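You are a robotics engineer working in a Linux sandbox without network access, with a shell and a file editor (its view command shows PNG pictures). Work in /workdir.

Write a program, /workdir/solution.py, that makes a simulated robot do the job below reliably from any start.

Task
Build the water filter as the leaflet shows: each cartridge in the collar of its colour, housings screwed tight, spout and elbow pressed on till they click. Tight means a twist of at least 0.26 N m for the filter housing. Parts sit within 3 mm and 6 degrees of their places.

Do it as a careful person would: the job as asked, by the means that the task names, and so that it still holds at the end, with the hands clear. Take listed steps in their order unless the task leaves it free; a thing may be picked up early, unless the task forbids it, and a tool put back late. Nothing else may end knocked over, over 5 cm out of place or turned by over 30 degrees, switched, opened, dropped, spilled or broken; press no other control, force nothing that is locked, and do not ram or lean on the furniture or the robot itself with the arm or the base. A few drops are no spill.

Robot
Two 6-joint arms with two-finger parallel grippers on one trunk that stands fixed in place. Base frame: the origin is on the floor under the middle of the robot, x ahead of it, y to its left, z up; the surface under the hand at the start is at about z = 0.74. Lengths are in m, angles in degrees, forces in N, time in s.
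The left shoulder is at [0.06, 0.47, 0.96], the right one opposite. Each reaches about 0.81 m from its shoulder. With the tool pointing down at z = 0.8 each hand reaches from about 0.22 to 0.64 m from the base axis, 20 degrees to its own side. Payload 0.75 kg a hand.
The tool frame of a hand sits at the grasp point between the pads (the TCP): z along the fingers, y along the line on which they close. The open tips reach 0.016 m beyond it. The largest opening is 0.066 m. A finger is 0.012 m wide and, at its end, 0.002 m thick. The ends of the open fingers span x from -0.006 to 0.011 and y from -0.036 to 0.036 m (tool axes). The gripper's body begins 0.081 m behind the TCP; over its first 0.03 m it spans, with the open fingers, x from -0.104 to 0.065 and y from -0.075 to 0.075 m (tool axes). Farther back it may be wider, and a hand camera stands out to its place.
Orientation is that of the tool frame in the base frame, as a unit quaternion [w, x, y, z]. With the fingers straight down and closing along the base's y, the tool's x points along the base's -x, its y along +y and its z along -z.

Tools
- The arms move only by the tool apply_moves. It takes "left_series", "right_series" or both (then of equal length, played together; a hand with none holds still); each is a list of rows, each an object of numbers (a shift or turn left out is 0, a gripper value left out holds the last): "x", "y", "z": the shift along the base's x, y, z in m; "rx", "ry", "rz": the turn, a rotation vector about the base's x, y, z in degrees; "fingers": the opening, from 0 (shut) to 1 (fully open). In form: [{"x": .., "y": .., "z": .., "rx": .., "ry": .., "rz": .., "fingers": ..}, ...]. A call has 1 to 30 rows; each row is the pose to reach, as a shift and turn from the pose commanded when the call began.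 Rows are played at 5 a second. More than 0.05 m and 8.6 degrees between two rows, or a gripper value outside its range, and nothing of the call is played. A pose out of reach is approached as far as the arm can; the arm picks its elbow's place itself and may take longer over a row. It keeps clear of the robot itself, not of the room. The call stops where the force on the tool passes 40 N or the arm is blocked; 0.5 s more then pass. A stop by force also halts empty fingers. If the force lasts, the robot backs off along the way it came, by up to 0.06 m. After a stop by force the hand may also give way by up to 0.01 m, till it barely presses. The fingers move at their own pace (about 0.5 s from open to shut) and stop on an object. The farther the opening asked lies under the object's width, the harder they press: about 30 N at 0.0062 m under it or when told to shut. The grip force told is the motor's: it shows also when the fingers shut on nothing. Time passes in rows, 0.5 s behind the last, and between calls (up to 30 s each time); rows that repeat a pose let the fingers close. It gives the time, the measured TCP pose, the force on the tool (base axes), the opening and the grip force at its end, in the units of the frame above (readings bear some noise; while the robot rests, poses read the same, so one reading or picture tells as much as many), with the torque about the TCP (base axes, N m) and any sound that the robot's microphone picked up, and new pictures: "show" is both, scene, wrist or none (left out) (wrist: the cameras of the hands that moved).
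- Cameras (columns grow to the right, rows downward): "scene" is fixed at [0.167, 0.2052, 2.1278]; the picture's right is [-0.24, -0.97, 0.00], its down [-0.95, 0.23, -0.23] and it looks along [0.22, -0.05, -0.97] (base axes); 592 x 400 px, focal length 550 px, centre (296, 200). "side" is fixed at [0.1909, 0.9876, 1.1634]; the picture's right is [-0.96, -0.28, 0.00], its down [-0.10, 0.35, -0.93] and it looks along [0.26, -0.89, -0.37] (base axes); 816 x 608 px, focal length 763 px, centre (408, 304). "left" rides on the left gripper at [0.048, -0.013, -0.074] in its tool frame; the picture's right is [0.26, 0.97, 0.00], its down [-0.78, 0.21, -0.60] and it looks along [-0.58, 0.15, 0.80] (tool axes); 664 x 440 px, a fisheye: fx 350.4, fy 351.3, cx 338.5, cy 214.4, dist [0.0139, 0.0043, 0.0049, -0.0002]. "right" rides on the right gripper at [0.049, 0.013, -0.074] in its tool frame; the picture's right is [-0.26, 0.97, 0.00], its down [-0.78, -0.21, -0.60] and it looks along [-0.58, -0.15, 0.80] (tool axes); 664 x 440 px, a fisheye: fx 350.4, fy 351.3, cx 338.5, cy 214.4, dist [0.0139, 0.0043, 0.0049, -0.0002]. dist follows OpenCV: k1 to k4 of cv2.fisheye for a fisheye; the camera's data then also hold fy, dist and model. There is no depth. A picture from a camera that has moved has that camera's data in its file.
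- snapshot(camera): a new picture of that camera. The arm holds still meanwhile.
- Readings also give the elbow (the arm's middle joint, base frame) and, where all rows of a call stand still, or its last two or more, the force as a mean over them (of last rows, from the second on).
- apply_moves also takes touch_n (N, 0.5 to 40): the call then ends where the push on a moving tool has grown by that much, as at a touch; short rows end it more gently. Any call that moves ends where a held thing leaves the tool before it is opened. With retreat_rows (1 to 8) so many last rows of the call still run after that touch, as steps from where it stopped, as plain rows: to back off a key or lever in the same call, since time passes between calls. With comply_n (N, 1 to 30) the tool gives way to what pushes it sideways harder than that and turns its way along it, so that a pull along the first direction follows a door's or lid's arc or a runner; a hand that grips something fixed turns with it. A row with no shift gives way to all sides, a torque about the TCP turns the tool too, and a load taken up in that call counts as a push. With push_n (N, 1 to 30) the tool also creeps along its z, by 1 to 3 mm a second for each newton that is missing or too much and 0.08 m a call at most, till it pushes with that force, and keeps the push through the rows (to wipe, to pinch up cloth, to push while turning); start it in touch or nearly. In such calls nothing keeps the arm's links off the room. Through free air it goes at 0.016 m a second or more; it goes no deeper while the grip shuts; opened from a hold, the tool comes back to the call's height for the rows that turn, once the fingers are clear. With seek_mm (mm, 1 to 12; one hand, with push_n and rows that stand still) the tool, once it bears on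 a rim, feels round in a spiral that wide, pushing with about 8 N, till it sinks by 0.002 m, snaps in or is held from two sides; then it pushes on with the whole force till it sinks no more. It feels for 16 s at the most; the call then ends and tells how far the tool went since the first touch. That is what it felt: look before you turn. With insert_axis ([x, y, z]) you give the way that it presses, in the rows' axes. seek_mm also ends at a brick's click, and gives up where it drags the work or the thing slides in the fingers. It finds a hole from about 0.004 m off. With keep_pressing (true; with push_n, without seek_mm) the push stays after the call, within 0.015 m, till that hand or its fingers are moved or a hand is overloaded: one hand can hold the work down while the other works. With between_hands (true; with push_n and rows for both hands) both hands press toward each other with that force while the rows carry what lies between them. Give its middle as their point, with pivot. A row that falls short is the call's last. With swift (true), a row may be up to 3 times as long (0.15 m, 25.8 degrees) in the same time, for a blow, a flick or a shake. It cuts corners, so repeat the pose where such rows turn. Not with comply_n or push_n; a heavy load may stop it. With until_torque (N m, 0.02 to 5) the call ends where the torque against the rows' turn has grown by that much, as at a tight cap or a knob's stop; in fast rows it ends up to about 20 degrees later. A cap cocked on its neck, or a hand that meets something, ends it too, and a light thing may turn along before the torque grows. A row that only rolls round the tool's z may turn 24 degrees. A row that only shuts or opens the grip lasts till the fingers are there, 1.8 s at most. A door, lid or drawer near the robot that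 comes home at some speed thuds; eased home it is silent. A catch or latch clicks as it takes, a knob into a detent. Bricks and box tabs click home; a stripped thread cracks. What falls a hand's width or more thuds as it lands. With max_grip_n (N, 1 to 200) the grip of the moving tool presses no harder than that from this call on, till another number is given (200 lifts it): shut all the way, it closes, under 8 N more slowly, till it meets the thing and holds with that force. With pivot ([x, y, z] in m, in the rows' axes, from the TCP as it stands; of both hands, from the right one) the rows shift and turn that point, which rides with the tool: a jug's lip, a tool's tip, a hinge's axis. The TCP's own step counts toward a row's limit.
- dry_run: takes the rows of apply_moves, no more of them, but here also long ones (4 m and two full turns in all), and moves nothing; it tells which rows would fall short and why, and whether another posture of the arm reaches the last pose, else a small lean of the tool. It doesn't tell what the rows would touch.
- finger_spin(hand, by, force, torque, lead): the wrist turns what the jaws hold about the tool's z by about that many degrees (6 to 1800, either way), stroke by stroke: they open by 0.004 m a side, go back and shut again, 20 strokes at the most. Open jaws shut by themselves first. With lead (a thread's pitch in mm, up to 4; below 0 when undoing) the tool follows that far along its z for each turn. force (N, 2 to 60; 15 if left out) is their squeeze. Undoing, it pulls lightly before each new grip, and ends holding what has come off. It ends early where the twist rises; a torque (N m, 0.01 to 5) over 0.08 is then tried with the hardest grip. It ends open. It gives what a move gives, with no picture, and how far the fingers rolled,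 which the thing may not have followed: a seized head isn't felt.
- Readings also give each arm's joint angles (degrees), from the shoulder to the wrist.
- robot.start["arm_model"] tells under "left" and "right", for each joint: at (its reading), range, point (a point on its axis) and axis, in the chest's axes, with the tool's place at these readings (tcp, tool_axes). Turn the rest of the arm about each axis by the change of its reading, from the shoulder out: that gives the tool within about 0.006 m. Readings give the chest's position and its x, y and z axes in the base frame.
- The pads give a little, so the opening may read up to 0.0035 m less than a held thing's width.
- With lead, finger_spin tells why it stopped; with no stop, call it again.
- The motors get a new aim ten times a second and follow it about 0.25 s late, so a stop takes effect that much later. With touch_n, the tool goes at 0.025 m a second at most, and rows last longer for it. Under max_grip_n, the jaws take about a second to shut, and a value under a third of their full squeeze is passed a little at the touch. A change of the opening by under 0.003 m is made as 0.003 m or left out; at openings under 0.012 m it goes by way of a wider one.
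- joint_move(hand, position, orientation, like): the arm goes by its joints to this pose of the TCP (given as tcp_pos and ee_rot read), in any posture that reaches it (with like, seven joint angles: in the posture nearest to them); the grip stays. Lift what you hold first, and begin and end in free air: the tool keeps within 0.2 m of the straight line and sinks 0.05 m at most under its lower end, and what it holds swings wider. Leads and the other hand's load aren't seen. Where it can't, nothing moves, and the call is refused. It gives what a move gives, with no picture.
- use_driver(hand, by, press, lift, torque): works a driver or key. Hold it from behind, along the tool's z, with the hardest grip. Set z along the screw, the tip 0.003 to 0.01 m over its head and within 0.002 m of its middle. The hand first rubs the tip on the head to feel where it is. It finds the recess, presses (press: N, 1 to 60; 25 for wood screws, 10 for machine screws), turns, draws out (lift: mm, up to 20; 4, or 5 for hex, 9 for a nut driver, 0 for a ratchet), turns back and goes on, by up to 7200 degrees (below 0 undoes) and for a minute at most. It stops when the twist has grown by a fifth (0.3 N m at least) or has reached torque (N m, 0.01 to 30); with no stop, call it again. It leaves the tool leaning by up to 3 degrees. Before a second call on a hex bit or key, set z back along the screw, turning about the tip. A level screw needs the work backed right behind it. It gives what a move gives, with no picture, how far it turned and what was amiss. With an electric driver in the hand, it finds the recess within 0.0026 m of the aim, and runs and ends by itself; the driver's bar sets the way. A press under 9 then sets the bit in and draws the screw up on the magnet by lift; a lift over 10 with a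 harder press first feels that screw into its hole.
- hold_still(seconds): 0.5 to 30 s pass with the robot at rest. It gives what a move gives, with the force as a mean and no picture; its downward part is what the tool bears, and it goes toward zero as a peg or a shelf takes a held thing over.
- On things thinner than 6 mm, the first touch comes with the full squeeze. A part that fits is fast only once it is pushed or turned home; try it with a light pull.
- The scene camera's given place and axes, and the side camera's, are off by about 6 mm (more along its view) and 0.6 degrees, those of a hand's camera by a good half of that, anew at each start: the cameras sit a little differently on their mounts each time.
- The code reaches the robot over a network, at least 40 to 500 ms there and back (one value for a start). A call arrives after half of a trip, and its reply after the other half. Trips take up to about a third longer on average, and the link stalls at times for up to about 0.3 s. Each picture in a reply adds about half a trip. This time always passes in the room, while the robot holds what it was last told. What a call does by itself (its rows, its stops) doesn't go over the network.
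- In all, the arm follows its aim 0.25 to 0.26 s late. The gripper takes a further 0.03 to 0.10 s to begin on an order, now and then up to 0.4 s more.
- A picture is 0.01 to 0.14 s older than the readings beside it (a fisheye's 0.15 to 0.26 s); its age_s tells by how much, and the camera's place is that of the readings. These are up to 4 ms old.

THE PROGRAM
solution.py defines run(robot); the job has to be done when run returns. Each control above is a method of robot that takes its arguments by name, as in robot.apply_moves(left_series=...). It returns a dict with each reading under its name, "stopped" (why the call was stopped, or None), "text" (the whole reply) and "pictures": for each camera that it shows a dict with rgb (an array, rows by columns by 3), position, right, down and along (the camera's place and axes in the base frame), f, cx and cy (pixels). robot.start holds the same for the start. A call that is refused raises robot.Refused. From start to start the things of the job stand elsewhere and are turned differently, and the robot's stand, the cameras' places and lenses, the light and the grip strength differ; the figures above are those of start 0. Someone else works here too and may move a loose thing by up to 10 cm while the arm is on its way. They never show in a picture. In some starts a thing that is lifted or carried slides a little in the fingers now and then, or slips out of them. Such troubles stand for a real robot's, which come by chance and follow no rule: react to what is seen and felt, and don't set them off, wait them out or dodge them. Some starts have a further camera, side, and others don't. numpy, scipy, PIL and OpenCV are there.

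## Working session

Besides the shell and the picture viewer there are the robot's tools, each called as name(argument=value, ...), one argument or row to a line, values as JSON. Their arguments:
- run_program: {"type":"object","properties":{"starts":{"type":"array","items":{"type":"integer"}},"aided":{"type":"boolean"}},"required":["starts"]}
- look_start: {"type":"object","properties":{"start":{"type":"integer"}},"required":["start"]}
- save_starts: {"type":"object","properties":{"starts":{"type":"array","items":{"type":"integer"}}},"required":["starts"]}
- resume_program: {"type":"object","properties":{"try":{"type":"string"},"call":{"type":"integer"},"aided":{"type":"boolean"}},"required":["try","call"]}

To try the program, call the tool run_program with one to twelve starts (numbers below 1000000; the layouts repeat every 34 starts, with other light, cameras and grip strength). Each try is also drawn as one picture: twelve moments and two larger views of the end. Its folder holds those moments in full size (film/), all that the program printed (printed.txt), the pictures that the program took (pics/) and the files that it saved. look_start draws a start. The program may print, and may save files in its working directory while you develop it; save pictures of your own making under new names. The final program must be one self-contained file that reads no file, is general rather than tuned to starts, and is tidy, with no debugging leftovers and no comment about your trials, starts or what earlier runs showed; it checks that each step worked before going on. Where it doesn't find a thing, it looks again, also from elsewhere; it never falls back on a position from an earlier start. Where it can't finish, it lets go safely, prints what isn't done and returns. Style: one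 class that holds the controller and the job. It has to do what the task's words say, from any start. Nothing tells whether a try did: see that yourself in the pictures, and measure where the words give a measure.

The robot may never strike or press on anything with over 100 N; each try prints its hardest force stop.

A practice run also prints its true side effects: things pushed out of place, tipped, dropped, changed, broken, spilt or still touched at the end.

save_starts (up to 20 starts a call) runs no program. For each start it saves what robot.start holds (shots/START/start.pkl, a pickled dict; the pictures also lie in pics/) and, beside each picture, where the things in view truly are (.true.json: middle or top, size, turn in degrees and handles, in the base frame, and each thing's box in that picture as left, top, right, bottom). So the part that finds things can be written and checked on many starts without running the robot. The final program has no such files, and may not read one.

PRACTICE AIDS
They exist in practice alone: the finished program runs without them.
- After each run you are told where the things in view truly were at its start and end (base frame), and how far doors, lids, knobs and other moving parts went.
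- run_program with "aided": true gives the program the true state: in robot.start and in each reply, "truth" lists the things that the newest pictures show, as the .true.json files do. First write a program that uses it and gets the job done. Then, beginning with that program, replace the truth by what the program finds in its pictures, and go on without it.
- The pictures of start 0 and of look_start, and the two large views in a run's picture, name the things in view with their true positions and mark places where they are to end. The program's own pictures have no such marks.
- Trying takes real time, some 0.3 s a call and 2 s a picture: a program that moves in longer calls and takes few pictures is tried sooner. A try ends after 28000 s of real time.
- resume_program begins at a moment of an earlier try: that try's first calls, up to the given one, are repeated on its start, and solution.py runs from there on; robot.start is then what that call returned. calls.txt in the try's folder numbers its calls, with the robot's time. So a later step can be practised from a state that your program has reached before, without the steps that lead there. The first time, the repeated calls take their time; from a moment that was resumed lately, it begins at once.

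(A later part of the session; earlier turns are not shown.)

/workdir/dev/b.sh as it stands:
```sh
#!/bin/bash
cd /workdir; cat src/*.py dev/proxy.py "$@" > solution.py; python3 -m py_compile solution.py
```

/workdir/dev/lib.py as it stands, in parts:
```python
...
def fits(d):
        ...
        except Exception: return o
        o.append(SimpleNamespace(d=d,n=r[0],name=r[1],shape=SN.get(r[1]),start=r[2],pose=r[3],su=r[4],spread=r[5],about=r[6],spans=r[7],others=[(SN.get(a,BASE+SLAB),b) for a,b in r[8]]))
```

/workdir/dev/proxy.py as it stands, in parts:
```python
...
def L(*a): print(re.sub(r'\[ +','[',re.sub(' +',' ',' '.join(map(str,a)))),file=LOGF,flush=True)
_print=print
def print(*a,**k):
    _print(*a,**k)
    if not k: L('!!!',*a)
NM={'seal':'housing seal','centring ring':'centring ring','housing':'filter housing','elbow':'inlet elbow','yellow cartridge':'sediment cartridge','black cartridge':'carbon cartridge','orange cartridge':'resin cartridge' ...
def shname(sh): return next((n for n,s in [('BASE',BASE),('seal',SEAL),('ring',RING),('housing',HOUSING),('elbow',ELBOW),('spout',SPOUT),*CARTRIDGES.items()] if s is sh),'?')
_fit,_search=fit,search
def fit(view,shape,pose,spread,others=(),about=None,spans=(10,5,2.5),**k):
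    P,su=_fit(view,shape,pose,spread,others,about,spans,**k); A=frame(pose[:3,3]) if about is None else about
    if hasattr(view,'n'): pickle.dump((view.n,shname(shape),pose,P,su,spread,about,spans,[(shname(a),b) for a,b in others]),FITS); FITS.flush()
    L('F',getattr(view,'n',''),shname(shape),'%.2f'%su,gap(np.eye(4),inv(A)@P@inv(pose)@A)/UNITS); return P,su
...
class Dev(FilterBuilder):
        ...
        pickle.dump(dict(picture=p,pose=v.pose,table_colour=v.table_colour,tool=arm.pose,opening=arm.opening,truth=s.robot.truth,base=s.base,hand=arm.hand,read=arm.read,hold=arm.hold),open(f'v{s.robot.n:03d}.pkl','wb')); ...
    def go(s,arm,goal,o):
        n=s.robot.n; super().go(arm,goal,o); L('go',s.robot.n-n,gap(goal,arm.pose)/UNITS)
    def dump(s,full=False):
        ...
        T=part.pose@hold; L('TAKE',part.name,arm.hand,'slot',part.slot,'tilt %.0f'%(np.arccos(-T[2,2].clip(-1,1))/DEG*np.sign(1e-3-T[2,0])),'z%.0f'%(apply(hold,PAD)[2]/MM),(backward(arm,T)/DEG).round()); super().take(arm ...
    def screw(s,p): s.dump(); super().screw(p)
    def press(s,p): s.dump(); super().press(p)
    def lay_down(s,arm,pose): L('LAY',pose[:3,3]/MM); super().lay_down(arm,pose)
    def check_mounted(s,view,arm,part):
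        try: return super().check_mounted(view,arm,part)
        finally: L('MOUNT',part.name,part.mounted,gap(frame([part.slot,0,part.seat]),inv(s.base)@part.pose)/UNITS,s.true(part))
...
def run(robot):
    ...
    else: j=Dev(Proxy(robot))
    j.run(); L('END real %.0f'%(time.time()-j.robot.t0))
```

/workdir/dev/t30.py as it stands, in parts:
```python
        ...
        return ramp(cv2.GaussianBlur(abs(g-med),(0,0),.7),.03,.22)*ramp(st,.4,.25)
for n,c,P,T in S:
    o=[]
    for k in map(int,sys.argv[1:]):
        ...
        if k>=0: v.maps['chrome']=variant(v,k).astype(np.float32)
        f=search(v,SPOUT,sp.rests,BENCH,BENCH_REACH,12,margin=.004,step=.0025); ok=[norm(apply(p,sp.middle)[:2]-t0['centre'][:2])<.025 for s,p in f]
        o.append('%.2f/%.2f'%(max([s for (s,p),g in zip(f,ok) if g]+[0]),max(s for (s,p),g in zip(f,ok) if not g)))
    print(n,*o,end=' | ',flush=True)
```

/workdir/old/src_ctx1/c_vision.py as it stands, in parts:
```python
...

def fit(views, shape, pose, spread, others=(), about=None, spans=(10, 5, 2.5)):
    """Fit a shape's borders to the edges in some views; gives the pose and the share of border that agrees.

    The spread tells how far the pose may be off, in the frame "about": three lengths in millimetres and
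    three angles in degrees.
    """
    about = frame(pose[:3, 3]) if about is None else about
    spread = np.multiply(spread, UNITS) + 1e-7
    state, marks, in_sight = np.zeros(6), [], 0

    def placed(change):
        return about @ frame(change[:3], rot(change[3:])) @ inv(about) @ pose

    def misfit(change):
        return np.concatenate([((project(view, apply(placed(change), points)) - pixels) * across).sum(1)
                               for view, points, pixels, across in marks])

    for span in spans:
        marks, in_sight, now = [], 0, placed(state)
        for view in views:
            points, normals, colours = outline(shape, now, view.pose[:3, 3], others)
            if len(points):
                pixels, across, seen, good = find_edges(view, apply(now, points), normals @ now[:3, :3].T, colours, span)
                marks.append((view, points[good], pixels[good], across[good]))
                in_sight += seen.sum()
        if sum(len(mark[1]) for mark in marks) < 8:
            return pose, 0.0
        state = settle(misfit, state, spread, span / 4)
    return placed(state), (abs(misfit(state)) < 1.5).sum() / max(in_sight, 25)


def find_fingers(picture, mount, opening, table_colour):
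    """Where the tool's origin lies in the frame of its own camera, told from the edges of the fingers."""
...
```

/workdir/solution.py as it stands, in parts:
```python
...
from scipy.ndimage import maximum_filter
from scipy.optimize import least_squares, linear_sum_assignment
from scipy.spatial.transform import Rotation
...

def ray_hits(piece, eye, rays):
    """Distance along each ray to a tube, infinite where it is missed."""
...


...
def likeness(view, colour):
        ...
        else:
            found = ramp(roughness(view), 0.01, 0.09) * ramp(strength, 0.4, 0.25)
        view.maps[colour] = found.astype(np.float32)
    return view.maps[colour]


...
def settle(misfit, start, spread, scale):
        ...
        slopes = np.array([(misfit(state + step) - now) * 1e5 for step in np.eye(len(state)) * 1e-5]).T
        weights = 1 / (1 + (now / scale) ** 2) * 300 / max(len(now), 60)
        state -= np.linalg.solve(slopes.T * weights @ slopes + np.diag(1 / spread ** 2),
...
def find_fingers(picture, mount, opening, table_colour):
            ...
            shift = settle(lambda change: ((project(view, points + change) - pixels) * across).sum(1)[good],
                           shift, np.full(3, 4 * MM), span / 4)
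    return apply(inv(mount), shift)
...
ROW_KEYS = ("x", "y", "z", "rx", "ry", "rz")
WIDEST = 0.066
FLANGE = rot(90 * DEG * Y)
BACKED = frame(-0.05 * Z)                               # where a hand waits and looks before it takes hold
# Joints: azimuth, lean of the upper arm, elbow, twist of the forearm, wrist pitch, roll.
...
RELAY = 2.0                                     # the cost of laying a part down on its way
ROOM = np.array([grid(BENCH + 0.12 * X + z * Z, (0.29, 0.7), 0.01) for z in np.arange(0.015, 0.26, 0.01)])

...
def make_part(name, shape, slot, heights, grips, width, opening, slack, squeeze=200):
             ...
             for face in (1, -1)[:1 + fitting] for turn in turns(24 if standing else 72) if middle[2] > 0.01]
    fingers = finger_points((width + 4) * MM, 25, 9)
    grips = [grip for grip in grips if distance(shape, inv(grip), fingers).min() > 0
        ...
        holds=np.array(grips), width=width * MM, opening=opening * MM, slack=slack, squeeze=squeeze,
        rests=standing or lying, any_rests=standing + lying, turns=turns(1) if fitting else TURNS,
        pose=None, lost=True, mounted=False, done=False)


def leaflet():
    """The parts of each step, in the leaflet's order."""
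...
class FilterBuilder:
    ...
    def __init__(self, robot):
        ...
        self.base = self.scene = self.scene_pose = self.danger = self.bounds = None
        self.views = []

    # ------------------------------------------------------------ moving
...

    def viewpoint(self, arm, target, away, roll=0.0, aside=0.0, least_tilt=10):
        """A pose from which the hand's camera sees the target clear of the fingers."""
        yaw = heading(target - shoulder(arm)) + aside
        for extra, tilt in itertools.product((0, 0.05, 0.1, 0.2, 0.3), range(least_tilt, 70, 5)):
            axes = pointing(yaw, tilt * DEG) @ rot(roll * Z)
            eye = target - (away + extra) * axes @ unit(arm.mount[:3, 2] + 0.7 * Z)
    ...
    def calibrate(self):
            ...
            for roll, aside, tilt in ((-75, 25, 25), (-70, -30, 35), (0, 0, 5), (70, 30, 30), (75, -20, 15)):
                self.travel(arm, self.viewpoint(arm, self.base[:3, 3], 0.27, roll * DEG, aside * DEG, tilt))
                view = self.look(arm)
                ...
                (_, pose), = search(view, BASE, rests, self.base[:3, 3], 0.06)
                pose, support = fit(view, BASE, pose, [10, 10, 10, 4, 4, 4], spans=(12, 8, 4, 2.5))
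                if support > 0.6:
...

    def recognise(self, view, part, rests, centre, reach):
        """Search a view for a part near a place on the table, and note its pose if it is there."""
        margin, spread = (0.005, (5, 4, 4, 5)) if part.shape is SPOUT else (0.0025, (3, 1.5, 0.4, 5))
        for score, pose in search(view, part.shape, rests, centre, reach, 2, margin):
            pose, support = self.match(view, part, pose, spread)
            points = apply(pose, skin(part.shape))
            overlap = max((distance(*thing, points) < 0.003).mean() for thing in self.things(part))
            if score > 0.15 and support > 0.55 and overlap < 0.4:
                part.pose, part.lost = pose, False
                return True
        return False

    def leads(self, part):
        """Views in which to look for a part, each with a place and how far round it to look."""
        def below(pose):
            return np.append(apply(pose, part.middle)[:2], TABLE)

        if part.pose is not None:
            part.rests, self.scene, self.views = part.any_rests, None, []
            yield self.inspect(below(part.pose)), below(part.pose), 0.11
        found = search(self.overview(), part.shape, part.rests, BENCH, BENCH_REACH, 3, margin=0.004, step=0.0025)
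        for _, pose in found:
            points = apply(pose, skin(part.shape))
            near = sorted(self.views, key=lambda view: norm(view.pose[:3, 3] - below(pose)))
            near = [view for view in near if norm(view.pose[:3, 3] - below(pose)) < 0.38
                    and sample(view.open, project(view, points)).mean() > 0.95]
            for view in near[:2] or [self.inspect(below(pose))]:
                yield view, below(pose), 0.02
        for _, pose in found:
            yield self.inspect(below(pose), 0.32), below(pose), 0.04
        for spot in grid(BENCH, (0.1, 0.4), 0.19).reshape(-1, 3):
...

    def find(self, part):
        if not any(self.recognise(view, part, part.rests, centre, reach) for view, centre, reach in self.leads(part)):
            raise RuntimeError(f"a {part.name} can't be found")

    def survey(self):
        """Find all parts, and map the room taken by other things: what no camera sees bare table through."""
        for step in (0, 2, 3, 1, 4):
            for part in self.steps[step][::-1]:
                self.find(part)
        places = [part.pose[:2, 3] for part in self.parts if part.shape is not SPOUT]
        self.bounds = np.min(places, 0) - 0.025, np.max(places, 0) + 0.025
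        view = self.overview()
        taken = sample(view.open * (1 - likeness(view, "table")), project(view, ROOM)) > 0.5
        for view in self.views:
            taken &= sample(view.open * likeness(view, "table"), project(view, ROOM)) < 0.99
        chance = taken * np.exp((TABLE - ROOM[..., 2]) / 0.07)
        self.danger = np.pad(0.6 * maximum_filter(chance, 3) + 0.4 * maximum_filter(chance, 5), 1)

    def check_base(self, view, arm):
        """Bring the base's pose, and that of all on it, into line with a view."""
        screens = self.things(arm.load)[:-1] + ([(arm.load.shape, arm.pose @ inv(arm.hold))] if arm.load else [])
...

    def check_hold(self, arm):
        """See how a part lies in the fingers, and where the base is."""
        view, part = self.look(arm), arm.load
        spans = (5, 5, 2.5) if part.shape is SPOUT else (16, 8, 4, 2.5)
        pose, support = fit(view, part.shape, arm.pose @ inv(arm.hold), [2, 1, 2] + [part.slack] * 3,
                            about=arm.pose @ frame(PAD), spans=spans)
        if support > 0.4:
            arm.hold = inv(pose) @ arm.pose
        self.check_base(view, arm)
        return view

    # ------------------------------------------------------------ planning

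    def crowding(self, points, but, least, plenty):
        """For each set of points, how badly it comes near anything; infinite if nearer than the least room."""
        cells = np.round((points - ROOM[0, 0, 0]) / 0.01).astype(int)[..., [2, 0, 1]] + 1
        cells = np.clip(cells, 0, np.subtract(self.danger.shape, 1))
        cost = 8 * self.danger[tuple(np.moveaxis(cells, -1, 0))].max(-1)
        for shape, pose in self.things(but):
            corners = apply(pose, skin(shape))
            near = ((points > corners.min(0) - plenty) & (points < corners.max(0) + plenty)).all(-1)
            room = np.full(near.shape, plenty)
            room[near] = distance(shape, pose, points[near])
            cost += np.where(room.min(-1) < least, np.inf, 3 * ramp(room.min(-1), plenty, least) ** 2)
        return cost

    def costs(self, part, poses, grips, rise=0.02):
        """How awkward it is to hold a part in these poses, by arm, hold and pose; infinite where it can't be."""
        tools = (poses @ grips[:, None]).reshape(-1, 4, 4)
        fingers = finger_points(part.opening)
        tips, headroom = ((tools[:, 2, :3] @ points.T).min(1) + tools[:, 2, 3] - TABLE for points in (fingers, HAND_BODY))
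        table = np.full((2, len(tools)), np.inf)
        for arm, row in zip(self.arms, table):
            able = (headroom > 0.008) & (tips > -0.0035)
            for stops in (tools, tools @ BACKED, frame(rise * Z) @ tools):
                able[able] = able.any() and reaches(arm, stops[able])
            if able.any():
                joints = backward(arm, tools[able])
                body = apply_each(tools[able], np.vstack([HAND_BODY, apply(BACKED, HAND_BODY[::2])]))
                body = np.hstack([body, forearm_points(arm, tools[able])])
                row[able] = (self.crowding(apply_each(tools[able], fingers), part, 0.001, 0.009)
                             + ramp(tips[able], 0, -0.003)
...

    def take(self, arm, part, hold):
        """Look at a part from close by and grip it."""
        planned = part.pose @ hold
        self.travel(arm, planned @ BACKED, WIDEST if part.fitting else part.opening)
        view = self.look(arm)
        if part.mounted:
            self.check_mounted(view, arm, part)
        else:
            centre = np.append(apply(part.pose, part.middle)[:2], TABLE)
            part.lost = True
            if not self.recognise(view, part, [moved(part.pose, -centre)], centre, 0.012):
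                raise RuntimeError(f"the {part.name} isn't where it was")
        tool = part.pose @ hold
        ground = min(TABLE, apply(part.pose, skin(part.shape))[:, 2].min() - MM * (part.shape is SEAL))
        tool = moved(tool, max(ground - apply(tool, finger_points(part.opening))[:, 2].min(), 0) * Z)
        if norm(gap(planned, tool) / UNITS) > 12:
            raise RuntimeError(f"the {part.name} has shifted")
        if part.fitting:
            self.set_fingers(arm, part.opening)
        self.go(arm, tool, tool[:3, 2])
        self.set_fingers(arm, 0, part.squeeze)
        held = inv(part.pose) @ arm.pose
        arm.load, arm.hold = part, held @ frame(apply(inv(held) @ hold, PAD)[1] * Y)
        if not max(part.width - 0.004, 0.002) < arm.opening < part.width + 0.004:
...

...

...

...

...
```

View /workdir/dev/a.png

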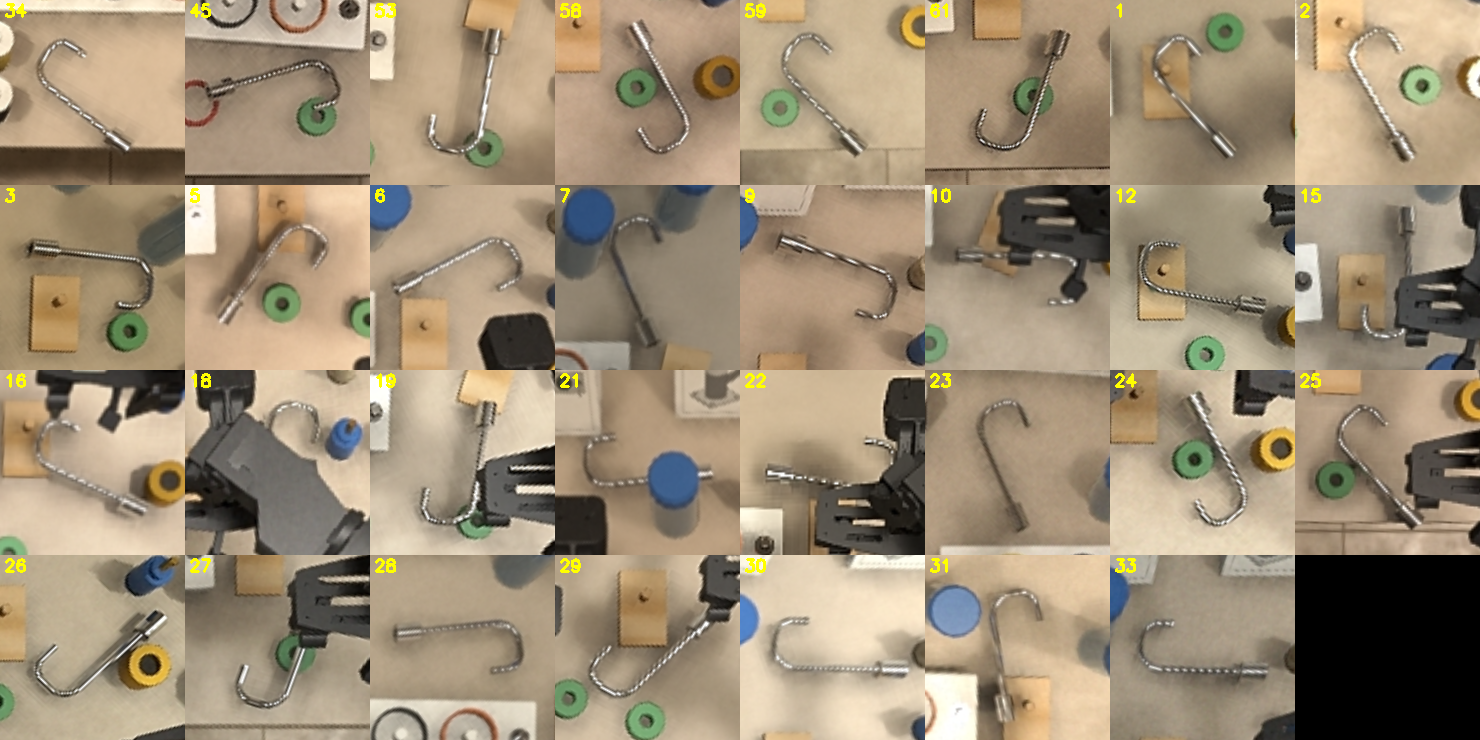

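```bash
cd /workdir && python3 - <<'E'
s=open('dev/t30.py').read()
s=s.replace("for n,c,P,T in S:\n    o=[]","""    w=v.chroma@level(60*DEG)[:2]; top=cv2.medianBlur(np.uint8((w*400+100).clip(0,255)),21)/400-.25-w
    if k==4: return ramp(r,.01,.07)*ramp(w,.16,.06)*ramp(st,.4,.25)
    if k==5: return ramp(top,.01,.08)*ramp(st,.4,.25)
    if k==6: return ramp(w,.15,.05)*ramp(st,.4,.25)
    if k==7: return (ramp(w,.15,.05)+ramp(r,.01,.09))/2*ramp(st,.4,.25)
for n,c,P,T in S:
    if n in (10,15,18,22,19,27,25,24): continue
    o=[]""")
open('dev/t30.py','w').write(s)
s=open('src/c_vision.py').read()
a=s.index("        total, seen = np.zeros((2, rows"); b=s.index("        which[score > best]")
s=s[:a]+'''        total, seen = np.zeros((2, 3, rows, columns), np.float32)
        telling = np.flatnonzero(colours != "grey")
        for count, k in enumerate(telling[np.linspace(0, len(telling) - 1, 72).astype(int)] if len(telling) else ()):
            inner, outer = (probe(colours[k], apply(rest, points[k] + off * normals[k])) for off in (-0.003, margin))
            clear = inner[1] * outer[1]
            total[count // 24] += clear * (inner[0] - 0.7 * outer[0])
            seen[count // 24] += clear
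        score = total.sum(0) / np.maximum(seen.sum(0), 45)
        if shape is SPOUT:      # any straight line resembles its riser, so each third has to match
            score = (score + ((total + 2 * score) / (seen + 2)).min(0)) / 2
'''+s[b:]
open('src/c_vision.py','w').write(s)
E
(python3 dev/t30.py 0 4 5 > /tmp/o1 &  python3 dev/t30.py 6 7 > /tmp/o2; wait); cat /tmp/o1; echo; cat /tmp/o2
```

```text
34 0.00/0.58 0.48/0.46 0.54/0.35 | 45 0.57/0.55 0.00/0.50 0.00/0.36 | 53 0.60/0.52 0.52/0.49 0.53/0.43 | 58 0.61/0.53 0.62/0.49 0.60/0.34 | 59 0.55/0.53 0.53/0.46 0.49/0.39 | 61 0.60/0.53 0.00/0.51 0.35/0.35 | 1 0.61/0.58 0.49/0.53 0.61/0.41 | 2 0.51/0.48 0.53/0.44 0.57/0.44 | 3 0.64/0.55 0.48/0.51 0.47/0.36 | 5 0.52/0.52 0.36/0.40 0.46/0.33 | 6 0.59/0.55 0.49/0.54 0.50/0.34 | 7 0.57/0.61 0.00/0.52 0.00/0.38 | 9 0.56/0.54 0.00/0.48 0.32/0.38 | 12 0.65/0.56 0.00/0.54 0.43/0.29 | 16 0.58/0.55 0.00/0.55 0.57/0.32 | 21 0.61/0.55 0.44/0.49 0.48/0.35 | 23 0.58/0.52 0.00/0.46 0.00/0.38 | 26 0.61/0.56 0.58/0.54 0.56/0.56 | 28 0.61/0.59 0.00/0.52 0.40/0.34 | 29 0.57/0.56 0.56/0.53 0.61/0.39 | 30 0.52/0.52 0.00/0.49 0.46/0.33 | 31 0.54/0.49 0.00/0.48 0.42/0.44 | 33 0.60/0.59 0.48/0.49 0.53/0.31 | 
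34 0.45/0.46 0.48/0.45 | 45 0.00/0.47 0.39/0.42 | 53 0.46/0.47 0.54/0.42 | 58 0.60/0.47 0.59/0.42 | 59 0.49/0.50 0.50/0.40 | 61 0.00/0.48 0.45/0.45 | 1 0.45/0.49 0.53/0.46 | 2 0.52/0.41 0.49/0.37 | 3 0.00/0.53 0.53/0.45 | 5 0.00/0.50 0.44/0.39 | 6 0.46/0.47 0.52/0.41 | 7 0.00/0.46 0.44/0.43 | 9 0.00/0.50 0.44/0.40 | 12 0.00/0.46 0.45/0.44 | 16 0.00/0.46 0.48/0.43 | 21 0.00/0.57 0.50/0.40 | 23 0.00/0.52 0.00/0.41 | 26 0.51/0.54 0.55/0.44 | 28 0.00/0.51 0.47/0.42 | 29 0.52/0.49 0.54/0.41 | 30 0.00/0.47 0.45/0.41 | 31 0.00/0.45 0.40/0.40 | 33 0.44/0.46 0.53/0.44 | 
```

```bash
cd /workdir && python3 - <<'E'
s=open('dev/t30.py').read()
s=s.replace("margin=.004,step=.0025","margin=float(os.environ['M']),step=.0025")
s=s.replace("    print(n,*o,","    print(n,*o,(apply([p for (s,p),g in zip(f,ok) if not g][0],sp.middle)[:2]*100).round().astype(int),")
s=s.replace("for n,c,P,T in S:\n    if n in","    if k==8: return (ramp(top,.01,.08)*.35+.65*ramp(r,.01,.09))*ramp(st,.4,.25)\nfor n,c,P,T in S:\n    if n in")
open('dev/t30.py','w').write(s)
E
(M=.009 python3 dev/t30.py 8 0 > /tmp/o1 &  M=.013 python3 dev/t30.py 8 0 > /tmp/o2; wait); cat /tmp/o1; echo; cat /tmp/o2
```

```text
34 0.69/0.48 0.78/0.65 [ 26 -36] | 45 0.55/0.48 0.76/0.73 [ 21 -40] | 53 0.78/0.45 0.82/0.60 [ 50 -38] | 58 0.76/0.42 0.84/0.59 [ 79 -26] | 59 0.66/0.47 0.76/0.63 [ 63 -41] | 61 0.67/0.47 0.83/0.65 [73 -8] | 1 0.74/0.48 0.79/0.68 [73 50] | 2 0.64/0.47 0.71/0.54 [ 78 -27] | 3 0.72/0.44 0.83/0.64 [ 72 -23] | 5 0.62/0.41 0.66/0.55 [28 22] | 6 0.69/0.44 0.75/0.63 [ 32 -39] | 7 0.60/0.45 0.77/0.69 [ 76 -18] | 9 0.65/0.43 0.79/0.61 [27  8] | 12 0.60/0.47 0.71/0.63 [ 70 -33] | 16 0.59/0.42 0.60/0.64 [36 36] | 21 0.66/0.47 0.74/0.68 [53 -6] | 23 0.55/0.43 0.81/0.61 [55 20] | 26 0.70/0.53 0.70/0.66 [32  8] | 28 0.61/0.45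 0.75/0.62 [ 79 -29] | 29 0.69/0.49 0.72/0.70 [29 21] | 30 0.60/0.42 0.67/0.62 [22 38] | 31 0.57/0.47 0.63/0.58 [ 22 -30] | 33 0.67/0.45 0.73/0.67 [35 22] | 
34 0.70/0.50 0.81/0.65 [ 26 -36] | 45 0.54/0.51 0.74/0.76 [ 21 -19] | 53 0.79/0.51 0.86/0.69 [70 -4] | 58 0.81/0.46 0.89/0.63 [ 79 -26] | 59 0.69/0.49 0.82/0.67 [ 63 -41] | 61 0.67/0.50 0.84/0.70 [73 -8] | 1 0.76/0.51 0.82/0.73 [73 50] | 2 0.69/0.50 0.75/0.64 [ 77 -10] | 3 0.73/0.45 0.87/0.65 [ 72 -23] | 5 0.62/0.46 0.67/0.60 [ 54 -34] | 6 0.73/0.48 0.81/0.65 [ 32 -39] | 7 0.60/0.49 0.80/0.72 [ 77 -19] | 9 0.65/0.48 0.80/0.68 [ 38 -22] | 12 0.63/0.51 0.75/0.66 [ 70 -14] | 16 0.63/0.46 0.65/0.71 [34 38] | 21 0.65/0.51 0.71/0.72 [ 53 -41] | 23 0.56/0.46 0.82/0.63 [55 21] | 26 0.75/0.63 0.81/0.69 [32  8] | 28 0.62/0.48 0.76/0.66 [ 79 -29] | 29 0.70/0.56 0.73/0.71 [29 20] | 30 0.63/0.45 0.71/0.66 [ 72 -37] | 31 0.58/0.49 0.67/0.62 [ 52 -25] | 33 0.69/0.45 0.76/0.65 [35 22] | 
```

```bash
cd /workdir && python3 - <<'E'
exec(open('/workdir/dev/lib.py').read())
mont([load(f'runs/016_start2/v{n:03d}.pkl')['picture']['rgb'][...,::-1] for n in (2,7,13,15)],2,'dev/a.png',1,[2,7,13,15])
E
```

```text
(no output)
```

View /workdir/dev/a.png

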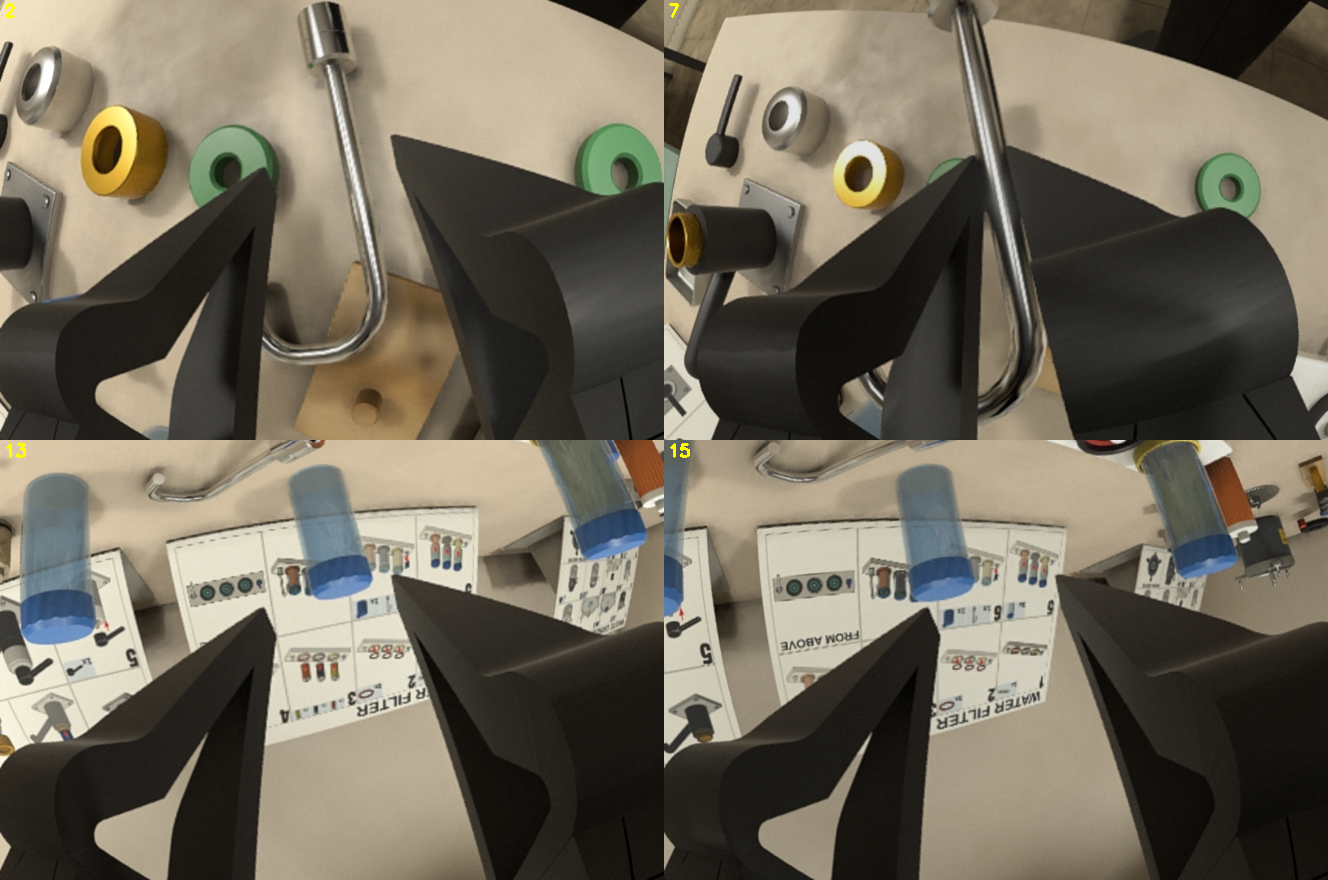

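```bash
cd /workdir && cat > dev/ed.py <<'E'
import re
class F:
    def __init__(s,n):
        import glob; s.p=glob.glob(f'/workdir/src/{n}_*.py')[0] if '/' not in n else '/workdir/'+n; s.s=open(s.p).read()
    def __enter__(s): return s
    def __exit__(s,e,*a):
        if e is None: open(s.p,'w').write(s.s)
    def r(s,a,b):
        assert s.s.count(a)==1,(s.s.count(a),a); s.s=s.s.replace(a,b)
    def fn(s,name,new):
        m=re.search(r'^( *)def %s\('%name,s.s,re.M); ind=m.group(1)
        e=re.compile(r'\n+(?= {0,%d}\S)'%len(ind)).search(s.s,m.end()); end=e.start() if e else len(s.s.rstrip('\n'))
        new=new.strip('\n')
        s.s=s.s[:m.start()]+new+s.s[end:] if new else s.s[:m.start()].rstrip('\n')+s.s[end:]
E
cat > /tmp/e.py <<'E'
import sys; sys.path.insert(0,'/workdir/dev')
from ed import F
with F('a') as f: f.r('linear_sum_assignment','linear_sum_assignment, nnls')
with F('a') as f: f.r('def ray_hits','''def placed(shape, pose):
    """A shape taken to a pose."""
    return [tube(piece.colour, *apply(pose, piece.ends) / MM, piece.radius / MM, piece.bore / MM) for piece in shape]


def ray_hits''')
with F('c') as f:
    f.r('''            found = ramp(roughness(view), 0.01, 0.09) * ramp(strength, 0.4, 0.25)
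''','''            warmth = (400 * view.chroma @ level(60 * DEG)[:2] + 100).clip(0, 255)
            around = cv2.medianBlur(np.uint8(warmth), 61 if view.picture.get("model") == "fisheye" else 21)
            found = 0.35 * ramp(around - warmth, 4, 32) + 0.65 * ramp(roughness(view), 0.01, 0.09)
            found *= ramp(strength, 0.4, 0.25)
''')
    f.r("* 300 / max(len(now), 60)","* 40 / max(len(now), 60)")
    f.r("np.full(3, 4 * MM)","np.full(3, 10 * MM)")
    f.fn('fit','''
def fit(views, shape, pose, spread, others=(), about=None, spans=(10, 5, 2.5)):
    """Fit a shape's borders to the edges in some views; gives the pose and the share of border that agrees.

    The spread tells how far the pose may be off, in the frame "about": three lengths in millimetres and
    three angles in degrees.
    """
    about = frame(pose[:3, 3]) if about is None else about
    spread, state = np.multiply(spread, UNITS) + 1e-7, np.zeros(6)
    if shape is SPOUT:      # chrome mirrors what is round it, so its edges count for less
        spread, spans = spread / 3, (5, 5, 5, 2.5)

    def changed(change):
        return about @ frame(change[:3], rot(change[3:])) @ inv(about) @ pose

    def misfit(change):
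        return np.concatenate([((project(view, apply(changed(change), points)) - pixels) * across).sum(1)
                               for view, points, pixels, across in marks])

    for span in spans:
        marks, in_sight, now = [], 0, changed(state)
        for view in views:
            points, normals, colours = outline(shape, now, view.pose[:3, 3], others)
            if len(points):
                pixels, across, seen, good = find_edges(view, apply(now, points), normals @ now[:3, :3].T, colours, span)
                marks.append((view, points[good], pixels[good], across[good]))
                in_sight += seen.sum()
        if sum(len(mark[1]) for mark in marks) < 8:
            return pose, 0.0
        state = settle(misfit, state, spread, span / 4)
    return changed(state), (abs(misfit(state)) < 1.5).sum() / max(in_sight, 25)
''')
with F('d') as f:
    f.r('WIDEST = 0.066\n','WIDEST = 0.066\nTRUNK_FRONT, TRUNK_TOP = 0.197, 0.92                    # the arms refuse to bring a hand behind and below these\n')
with F('dd') as f:
    f.r('BENCH + 0.12 * X + z * Z, (0.29, 0.7)','BENCH + 0.07 * X + z * Z, (0.34, 0.7)')
    f.r('''    fingers = finger_points(''','''    perched = [frame(z * Z) for z in (0.014, DECK, 0.037) if not lying]
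    fingers = finger_points(''')
    f.r('any_rests=standing + lying,','any_rests=standing + lying + perched,')
    f.r('        pose=None, lost','        margin=0.008 if shape is SPOUT else 0.003, pose=None, lost')
with F('e') as f:
    f.r("        self.views = []\n","        self.views, self.failed = [], []\n")
    f.fn('play','''
    def drive(self, arm, aims, opening=None, **options):
        """Command these joint angles in turn; tells whether all was played."""
        commands = [forward(arm, arm.aim)]
        for last, aim in zip([arm.aim] + aims, aims):
            for step in np.linspace(last, aim, int(abs(aim - last).max() / (10 * DEG)) + 2)[1:]:
                commands += line(commands[-1], forward(arm, step), 0.049, 8.5 * DEG)
        fingers = {} if opening is None else {"fingers": min(opening / WIDEST, 1.0)}
        for first in range(0, len(commands) - 1, 30):
            origin, *batch = commands[first:first + 31]
            ways = [gap(origin, pose) / [1, 1, 1, DEG, DEG, DEG] for pose in batch]
            reply = self.send(arm, [dict(zip(ROW_KEYS, way.tolist()), **fingers) for way in ways], **options)
            if reply["stopped"] or "out of reach" in reply["text"]:
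                arm.aim = arm.read - droop(arm.read) / 2
                return False
        arm.aim = aims[-1]
        return True

    def play(self, arm, poses, opening=None, push=None, **options):
        """Take the true tool through these poses, allowing for the errors, droop and friction of the joints.

        A push is given, in newtons downward, wherever the tool may be held back.
        """
        joints, aims = arm.read, []
        lead = np.clip(arm.aim + droop(joints) - joints, -friction(joints), friction(joints))
        for wanted in np.array(follow(arm, joints, poses)) - arm.errors[:6]:
            turning = abs(wanted - joints) > 0.08 * DEG
            lead = np.where(turning, friction(wanted) * np.sign(wanted - joints), lead)
            joints = np.where(turning, wanted, joints)
            aims.append(wanted + lead - droop(wanted) - (push or 0) * give(arm, wanted))
        played = self.drive(arm, aims + aims[-1:], opening, **options)
        if played and push is None:
            arm.aim = arm.aim + 0.5 * (arm.read - wanted)
        return played

    def go(self, arm, goal, onward, within):
        """Creep up to a pose with every joint turning the way that leads on in this direction.

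        What counts is the foot of the held part, if there is one: it has to come within so many millimetres.
        """
        joints, foot = backward(arm, goal), inv(arm.hold) if arm.load else frame(PAD)
        senses = np.where(backward(arm, moved(goal, 0.01 * onward)) - joints < -1e-3, -DEG, DEG)
        limits = UNITS * [within, within, 1.2, 0.8, 0.8, 1.5]
        effects = np.array([gap(goal @ foot, forward(arm, joints + step) @ foot) / limits for step in np.diag(senses)])
        short = [forward(arm, joints - lag * senses) for lag in (0.7, 0.15)]
        for count in range(12):
            if count % 4:
                steps = nnls(np.vstack([effects.T, np.eye(6)]), np.append(miss, np.zeros(6)))[0]
                self.drive(arm, [arm.aim + senses * steps.clip(max=0.5)])
            elif not self.play(arm, line(arm.pose, short[0], 0.02) + short):
                raise RuntimeError(f"the {arm.hand} hand was held up")
            miss = gap(arm.pose @ foot, goal @ foot) / limits
            if norm(miss) < 1 + 0.05 * count:
                break
''')
    f.r("fit(view, BASE, pose, [10, 10, 10, 4, 4, 4], spans","fit([view], BASE, pose, [30, 30, 30, 10, 10, 10], spans")
    f.fn('screens','''
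    def screens(self, views, point, but):
        """The things that may hide from these views what is near a point."""
        rays = np.vstack([np.linspace(view.pose[:3, 3], point, 20) for view in views])
        return [(shape, pose) for shape, pose in self.things(but) if distance(shape, pose, rays).min() < 0.06]
''')
    f.fn('inspect','''
    def inspect(self, target, away=0.27, *posture):
        """A close view of a place, from the nearer hand."""
        arm = min(self.arms, key=lambda arm: norm(target - shoulder(arm)) - 0.12 * (arm is self.active))
        self.travel(arm, self.viewpoint(arm, target, away, *posture), WIDEST)
        self.views.append(self.look(arm))
        return self.views[-1]
''')
    f.r("yaw = heading(target - shoulder(arm)) + aside\n","yaw = heading(target - shoulder(arm)) + aside * DEG\n")
    f.r("@ rot(roll * Z)","@ rot(roll * DEG * Z)")
    f.r("roll=0.0, aside=0.0,","roll=0, aside=0,")
    f.r("0.27, roll * DEG, aside * DEG, tilt)","0.27, roll, aside, tilt)")
    f.fn('match','''
    def match(self, views, part, pose, spread):
        """Fit a part to some views; the spread is that of its place, its height, its tilt and its yaw."""
        middle = apply(pose, part.middle)
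        return fit(views, part.shape, pose, np.repeat(spread, [2, 1, 2, 1]), self.screens(views, middle, part),
                   frame(middle))
''')
    f.fn('recognise','''
    def recognise(self, view, part, rests, centre, reach):
        """Search a view for a part near a place on the table, and note its pose if it is there."""
        least_score, least_support = (0.4, 0.3) if part.shape is SPOUT else (0.15, 0.55)
        for score, start in search(view, part.shape, rests, centre, reach, 2, part.margin):
            pose, support = self.match([view], part, start, (3, 1.5, 0.5, 5))
            if support < 0.7 and part.shape in (SEAL, RING):
                pose, support = max((pose, support), self.match([view], part, start, (4, 6, 12, 0)),
                                    key=lambda entry: entry[1] + 0.15 * (entry[0] is pose))
            points = apply(pose, skin(part.shape))
            overlap = max((distance(*thing, points) < 0.002).mean() for thing in self.things(part))
            if score > least_score and support > least_support and overlap < 0.6:
                part.pose, part.lost = pose, False
                return True
        return False
''')
    f.fn('leads','''
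    def leads(self, part):
        """Views in which to look for a part, each with a place and how far round it to look."""
        if part.pose is not None:
            yield self.views[-1], below(part, part.pose), 0.11
        found = search(self.overview(), part.shape, part.rests, BENCH, BENCH_REACH, 3, part.margin + MM, 0.0025)
        for _, pose in found:
            points, spot = apply(pose, skin(part.shape)), below(part, pose)
            near = sorted(self.views, key=lambda view: norm(view.pose[:3, 3] - spot))
            near = [view for view in near if norm(view.pose[:3, 3] - spot) < 0.38
                    and sample(view.open, project(view, points)).mean() > 0.95]
            for view in near[:2] or [self.inspect(spot)]:
                yield view, spot, 0.02
        for _, pose in found:
            yield self.inspect(below(part, pose), 0.3, 60), below(part, pose), 0.04
        for spot in grid(BENCH, (0.1, 0.4), 0.19).reshape(-1, 3):
            yield self.inspect(spot, 0.32), spot, 0.11
''')
    f.fn('find','''
    def find(self, part):
        """Look for a part where it was last, where the overhead view suggests, and then all over the bench."""
        if part.pose is not None:
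            part.rests, self.scene, self.views = part.any_rests, None, []
            if self.in_place(self.inspect(apply(part.pose, part.middle).clip(max=TABLE + 0.1)), part):
                return
        for view, centre, reach in self.leads(part):
            if self.recognise(view, part, part.rests, centre, reach):
                if part.shape is not SPOUT:
                    return
                centre = below(part, part.pose)
                views = [view] + [self.inspect(centre, 0.25, side * 85, side * 10, 15) for side in (1, -1)]
                part.pose, support = max((self.match(views, part, moved(part.pose, nearer * (view.pose[:3, 3] - centre)),
                                                     (9, 9, 12, 9)) for nearer in (-0.01, 0.02)), key=lambda entry: entry[1])
                part.lost = support < 0.5
                if not part.lost:
                    return
        raise RuntimeError(f"a {part.name} can't be found")
''')
    f.r("chance = taken * np.exp(","chance = taken * (ROOM[..., 0] > self.bounds[0][0] + 0.01) * np.exp(")
    f.fn('check_base','''
    def check_base(self, view, part):
        """Bring the base's pose, and that of all on it, into line with a view in which a part may hide some of it."""
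        housed = [other.slot for other in self.parts if other.shape is HOUSING and other.mounted]
        built = BASE + [piece for other in self.parts
                        if other.done and not other.fitting and (other.shape is HOUSING or other.slot not in housed)
                        for piece in placed(other.shape, frame([other.slot, 0, other.seat]))]
        screens = [(other.shape, other.pose) for other in self.parts
                   if not other.done and distance(SLAB, self.base, other.pose[:3, 3]) < 0.15]
        pose = frame([*self.base[:2, 3], TABLE], rot(heading(self.base[:3, 0]) * Z))
        pose, support = fit([view], built, pose, [1.5, 1.5, 1, 0.2, 0.2, 0.4], screens)
        if support < 0.5:
            (score, pose), = search(view, BASE, turns(90), np.append(self.base[:2, 3], TABLE), 0.11)
            pose, support = fit([view], built, pose, [4, 4, 1, 0.2, 0.2, 3], screens)
            if score < 0.3 or support < 0.65:
                return
        for other in self.parts:
            if other.mounted:
                other.pose = pose @ inv(self.base) @ other.pose
        self.base = pose
''')
    f.fn('check_hold','''
    def check_hold(self, arm):
        """See how a part lies in the fingers, and where the base is."""
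        view, part = self.look(arm), arm.load
        pose, support = fit([view], part.shape, arm.pose @ inv(arm.hold), [2, 1, 2] + [part.slack] * 3,
                            about=arm.pose @ frame(PAD), spans=(16, 8, 4, 2.5))
        if support > 0.4:
            arm.hold = inv(pose) @ arm.pose
        part.pose = arm.pose @ inv(arm.hold)
        self.check_base(view, part)

    def on_seat(self, part):
        """A part's pose in the frame of its seat."""
        return inv(self.base @ frame([part.slot, 0, part.seat])) @ part.pose

    def in_place(self, view, part):
        """Tell from a view whether a part stands in its place, though it may not be down yet."""
        self.check_base(view, part)
        seat = self.base @ frame([part.slot, 0, part.seat])
        part.mounted = False
        if norm(self.on_seat(part)[:2, 3]) < 0.03:
            start = seat @ spins([heading(self.on_seat(part)[:3, 0])])[0]
            if part.fitting:
                (_, start), = search(view, part.shape, turns(120), seat[:3, 3], MM / 2, part.margin, MM)
            heights = (0, 0.005) if part.release > part.seat + 0.002 else (0,)
            pose, support = max((self.match([view], part, moved(start, height * Z), (2, 2, part.slack, 6 * part.fitting))
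                                 for height in heights), key=lambda entry: entry[1])
            *aside, up = (inv(seat) @ pose)[:3, 3]
            play = 0.009 if part.shape is SEAL else 0.004
            if support > 0.45 and norm(aside) < play and up < heights[-1] + play:
                part.pose, part.mounted = pose, True
        part.lost = not part.mounted
        return part.mounted

    def check_mounted(self, arm, part):
        if not self.in_place(self.look(arm), part):
            raise RuntimeError(f"the {part.name} isn't in its place")
''')
    a=f.s.index('    def check_mounted(self, view'); b=f.s.index('    def screw')
    f.s=f.s[:a]+'''    def bed(self, part):
        """Stroke a seal that hangs on its collar's rim down into the collar with the fingertips."""
        for _ in range(4):
            off = self.on_seat(part)
            rim = apply(off, 0.025 * TURNS[:, :3, 1])
            if rim[:, 2].max() < 0.0045:
                return
            inward = 0.06 * rim[rim[:, 2].argmax()] * [-1, -1, 0]
            seat = self.base @ frame([part.slot, 0, part.seat + 0.004] + inward, rot(heading(off[:3, 0]) * Z))
            grips = (TURNS[:, None] @ part.holds).reshape(-1, 4, 4)
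            grips = grips[grips[:, :3, 3] @ TURNS[rim[:, 2].argmax(), :3, 1] > 0.023]
            costs = self.costs(part, moved(seat, 0.012 * Z)[None], grips)
            side, grip, _ = np.unravel_index(costs.argmin(), costs.shape)
            arm, last = self.arms[side], seat @ grips[grip]
            over = moved(last, rim[:, 2].max() * Z)
            first = moved(over, self.base[:3, :3] @ (off[:3, 3] * [1, 1, 0] - inward))
            self.travel(arm, first @ BACKED, 0)
            self.go(arm, moved(first, 0.005 * Z), -Z, 1)
            self.play(arm, [first] + line(first, over, MM) + line(over, last, 0.002), push=0)
            self.play(arm, line(arm.pose, last @ BACKED, 0.015))
            self.set_fingers(arm, WIDEST)
            self.check_mounted(arm, part)
        raise RuntimeError("the seal doesn't lie flat")

'''+f.s[b:]
    f.fn('take','''
    def take(self, arm, part, hold):
        """Look at a part from close by and grip it."""
        planned = part.pose @ hold
        self.failed.append(planned)
        self.travel(arm, planned @ BACKED, WIDEST if part.fitting else part.opening)
        if part.mounted:
            self.check_mounted(arm, part)
        else:
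            part.lost, spot = True, below(part, part.pose)
            if not self.recognise(self.look(arm), part, [moved(part.pose, -spot)], spot, 0.012):
                raise RuntimeError(f"the {part.name} isn't where it was")
        tool = part.pose @ hold
        ground = min(TABLE, apply(part.pose, skin(part.shape))[:, 2].min() - MM * (part.shape is SEAL))
        tool = moved(tool, max(ground - apply(tool, finger_points(part.opening))[:, 2].min(), 0) * Z)
        if norm(gap(planned, tool) / UNITS) > 12:
            raise RuntimeError(f"the {part.name} has shifted")
        if part.fitting:
            self.set_fingers(arm, part.opening)
        self.go(arm, tool, tool[:3, 2], 1 if part.mounted else 1.6)
        self.set_fingers(arm, 0, part.squeeze)
        held = inv(part.pose) @ arm.pose
        arm.load, arm.hold = part, held @ frame(apply(inv(held) @ hold, PAD)[1] * Y)
        if not max(part.width - 0.004, 0.002) < arm.opening < part.width + 0.004:
            self.let_go(arm)
            part.lost = True
            raise RuntimeError(f"the fingers didn't close on the {part.name}")
        self.failed.pop()
''')
    f.r('''                row[able] = (self.crowding(''','''                front = np.where(body[..., 2] < TRUNK_TOP, body[..., 0], 1).min(1) - TRUNK_FRONT
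                row[able] = (np.where(front < 0, np.inf, ramp(front, 0.02, 0))
                             + sum(norm((tools[able] - pose).reshape(-1, 16)) < 0.15 for pose in self.failed)
                             + self.crowding(''')
    f.r("self.go(arm, tool(part.release), -Z)","self.go(arm, tool(part.release), -Z, 0.6)")
    f.r("self.go(arm, tool(part.entry + 0.004, offset), -Z)","offset = rot(heading(arm.pose[:3, 0]) * Z) @ offset\n            self.go(arm, tool(part.entry + 0.004, offset), -Z, 0.7)")
    f.r("np.array([0 * X, 0 * X, *(2 * level(np.arange(6) * 150 * DEG))])","np.array([0 * X, 0 * X, 1.6 * X, -1.6 * X, 1.6 * Y, -1.6 * Y, 3.2 * X, -3.2 * X])")
    f.r("self.go(arm, tools(0, 0, 1)[0], -Z)","self.go(arm, tools(0, 0, 1)[0], -Z, 1)")
    f.r('''        if self.check_mounted(self.look(arm), arm, part) > 0.003:
''','''        self.check_mounted(arm, part)
        if self.on_seat(part)[2, 3] > 0.003:
''')
    f.s=f.s.replace("self.check_mounted(self.look(arm), arm, part)","self.check_mounted(arm, part)")
    f.r('''        if part.shape is HOUSING:
            self.screw(part)
''','''        if part.shape is SEAL:
            self.bed(part)
        if part.shape is HOUSING:
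            self.screw(part)
''')
    f.r("part.shape in (SEAL, RING)","part.middle[2] < 0.01")
with F('dd') as f:
    f.r('def leaflet','''def below(part, pose):
    """The place on the table under a part's middle."""
    return np.append(apply(pose, part.middle)[:2], TABLE)


def leaflet''')
with F('dev/proxy.py') as f:
    f.r("def fit(view,shape,pose,spread,others=(),about=None,spans=(10,5,2.5),**k):\n    P,su=_fit(view,","def fit(views,shape,pose,spread,others=(),about=None,spans=(10,5,2.5),**k):\n    view=views[0]; P,su=_fit(views,")
    f.r("    if hasattr(view,'n'): pickle.dump((view.n,shname(shape),","    for view in views: pickle.dump((view.n,shname(shape) if shname(shape)!='?' else shape,")
    f.r("def go(s,arm,goal,o):\n        n=s.robot.n; super().go(arm,goal,o); L('go',s.robot.n-n,gap(goal,arm.pose)/UNITS)","def go(s,arm,goal,*o):\n        n=s.robot.n; super().go(arm,goal,*o); f=inv(arm.hold) if arm.load else frame(PAD); L('go',s.robot.n-n,gap(goal@f,arm.pose@f)/UNITS)")
    f.r("def check_mounted(s,view,arm,part):\n        try: return super().check_mounted(view,arm,part)","def in_place(s,view,part):\n        try: return super().in_place(view,part)")
    f.r("    if not k: L('!!!',*a)\n","    if not k: L('!!!',*a); TR.append(a)\n    if len(TR)>=MAXT or 'be found' in str(a): raise SystemExit\nTR=[]; MAXT=6\n")
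    f.r("    j.run(); L('END","    try: j.run()\n    except SystemExit: j.dump()\n    L('END")
with F('dev/lib.py') as f: f.r("name=r[1],shape=SN.get(r[1])","name=r[1] if type(r[1])==str else 'built',shape=SN.get(r[1]) if type(r[1])==str else r[1]")
E
python3 /tmp/e.py && dev/b.sh && python3 -m pyflakes solution.py 2>&1 | head; cat > dev/s.sh <<'E'
#!/bin/bash
# summary of a run number
cd /workdir; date; for d in runs/$1*; do echo "== $d"; grep -E "^(${2:-TAKE|MOUNT|!!!|LAY|END})|\*\*" $d/log.txt | sed -E 's/ B \[.*//; s/ slot [-0-9.]+//; s/^(TAKE.*z[0-9]+).*/\1/; s/centring //; s/ cartridge//' | cut -c1-${3:-170}; done
E
```

```text
python3.13: No module named pyflakes
```

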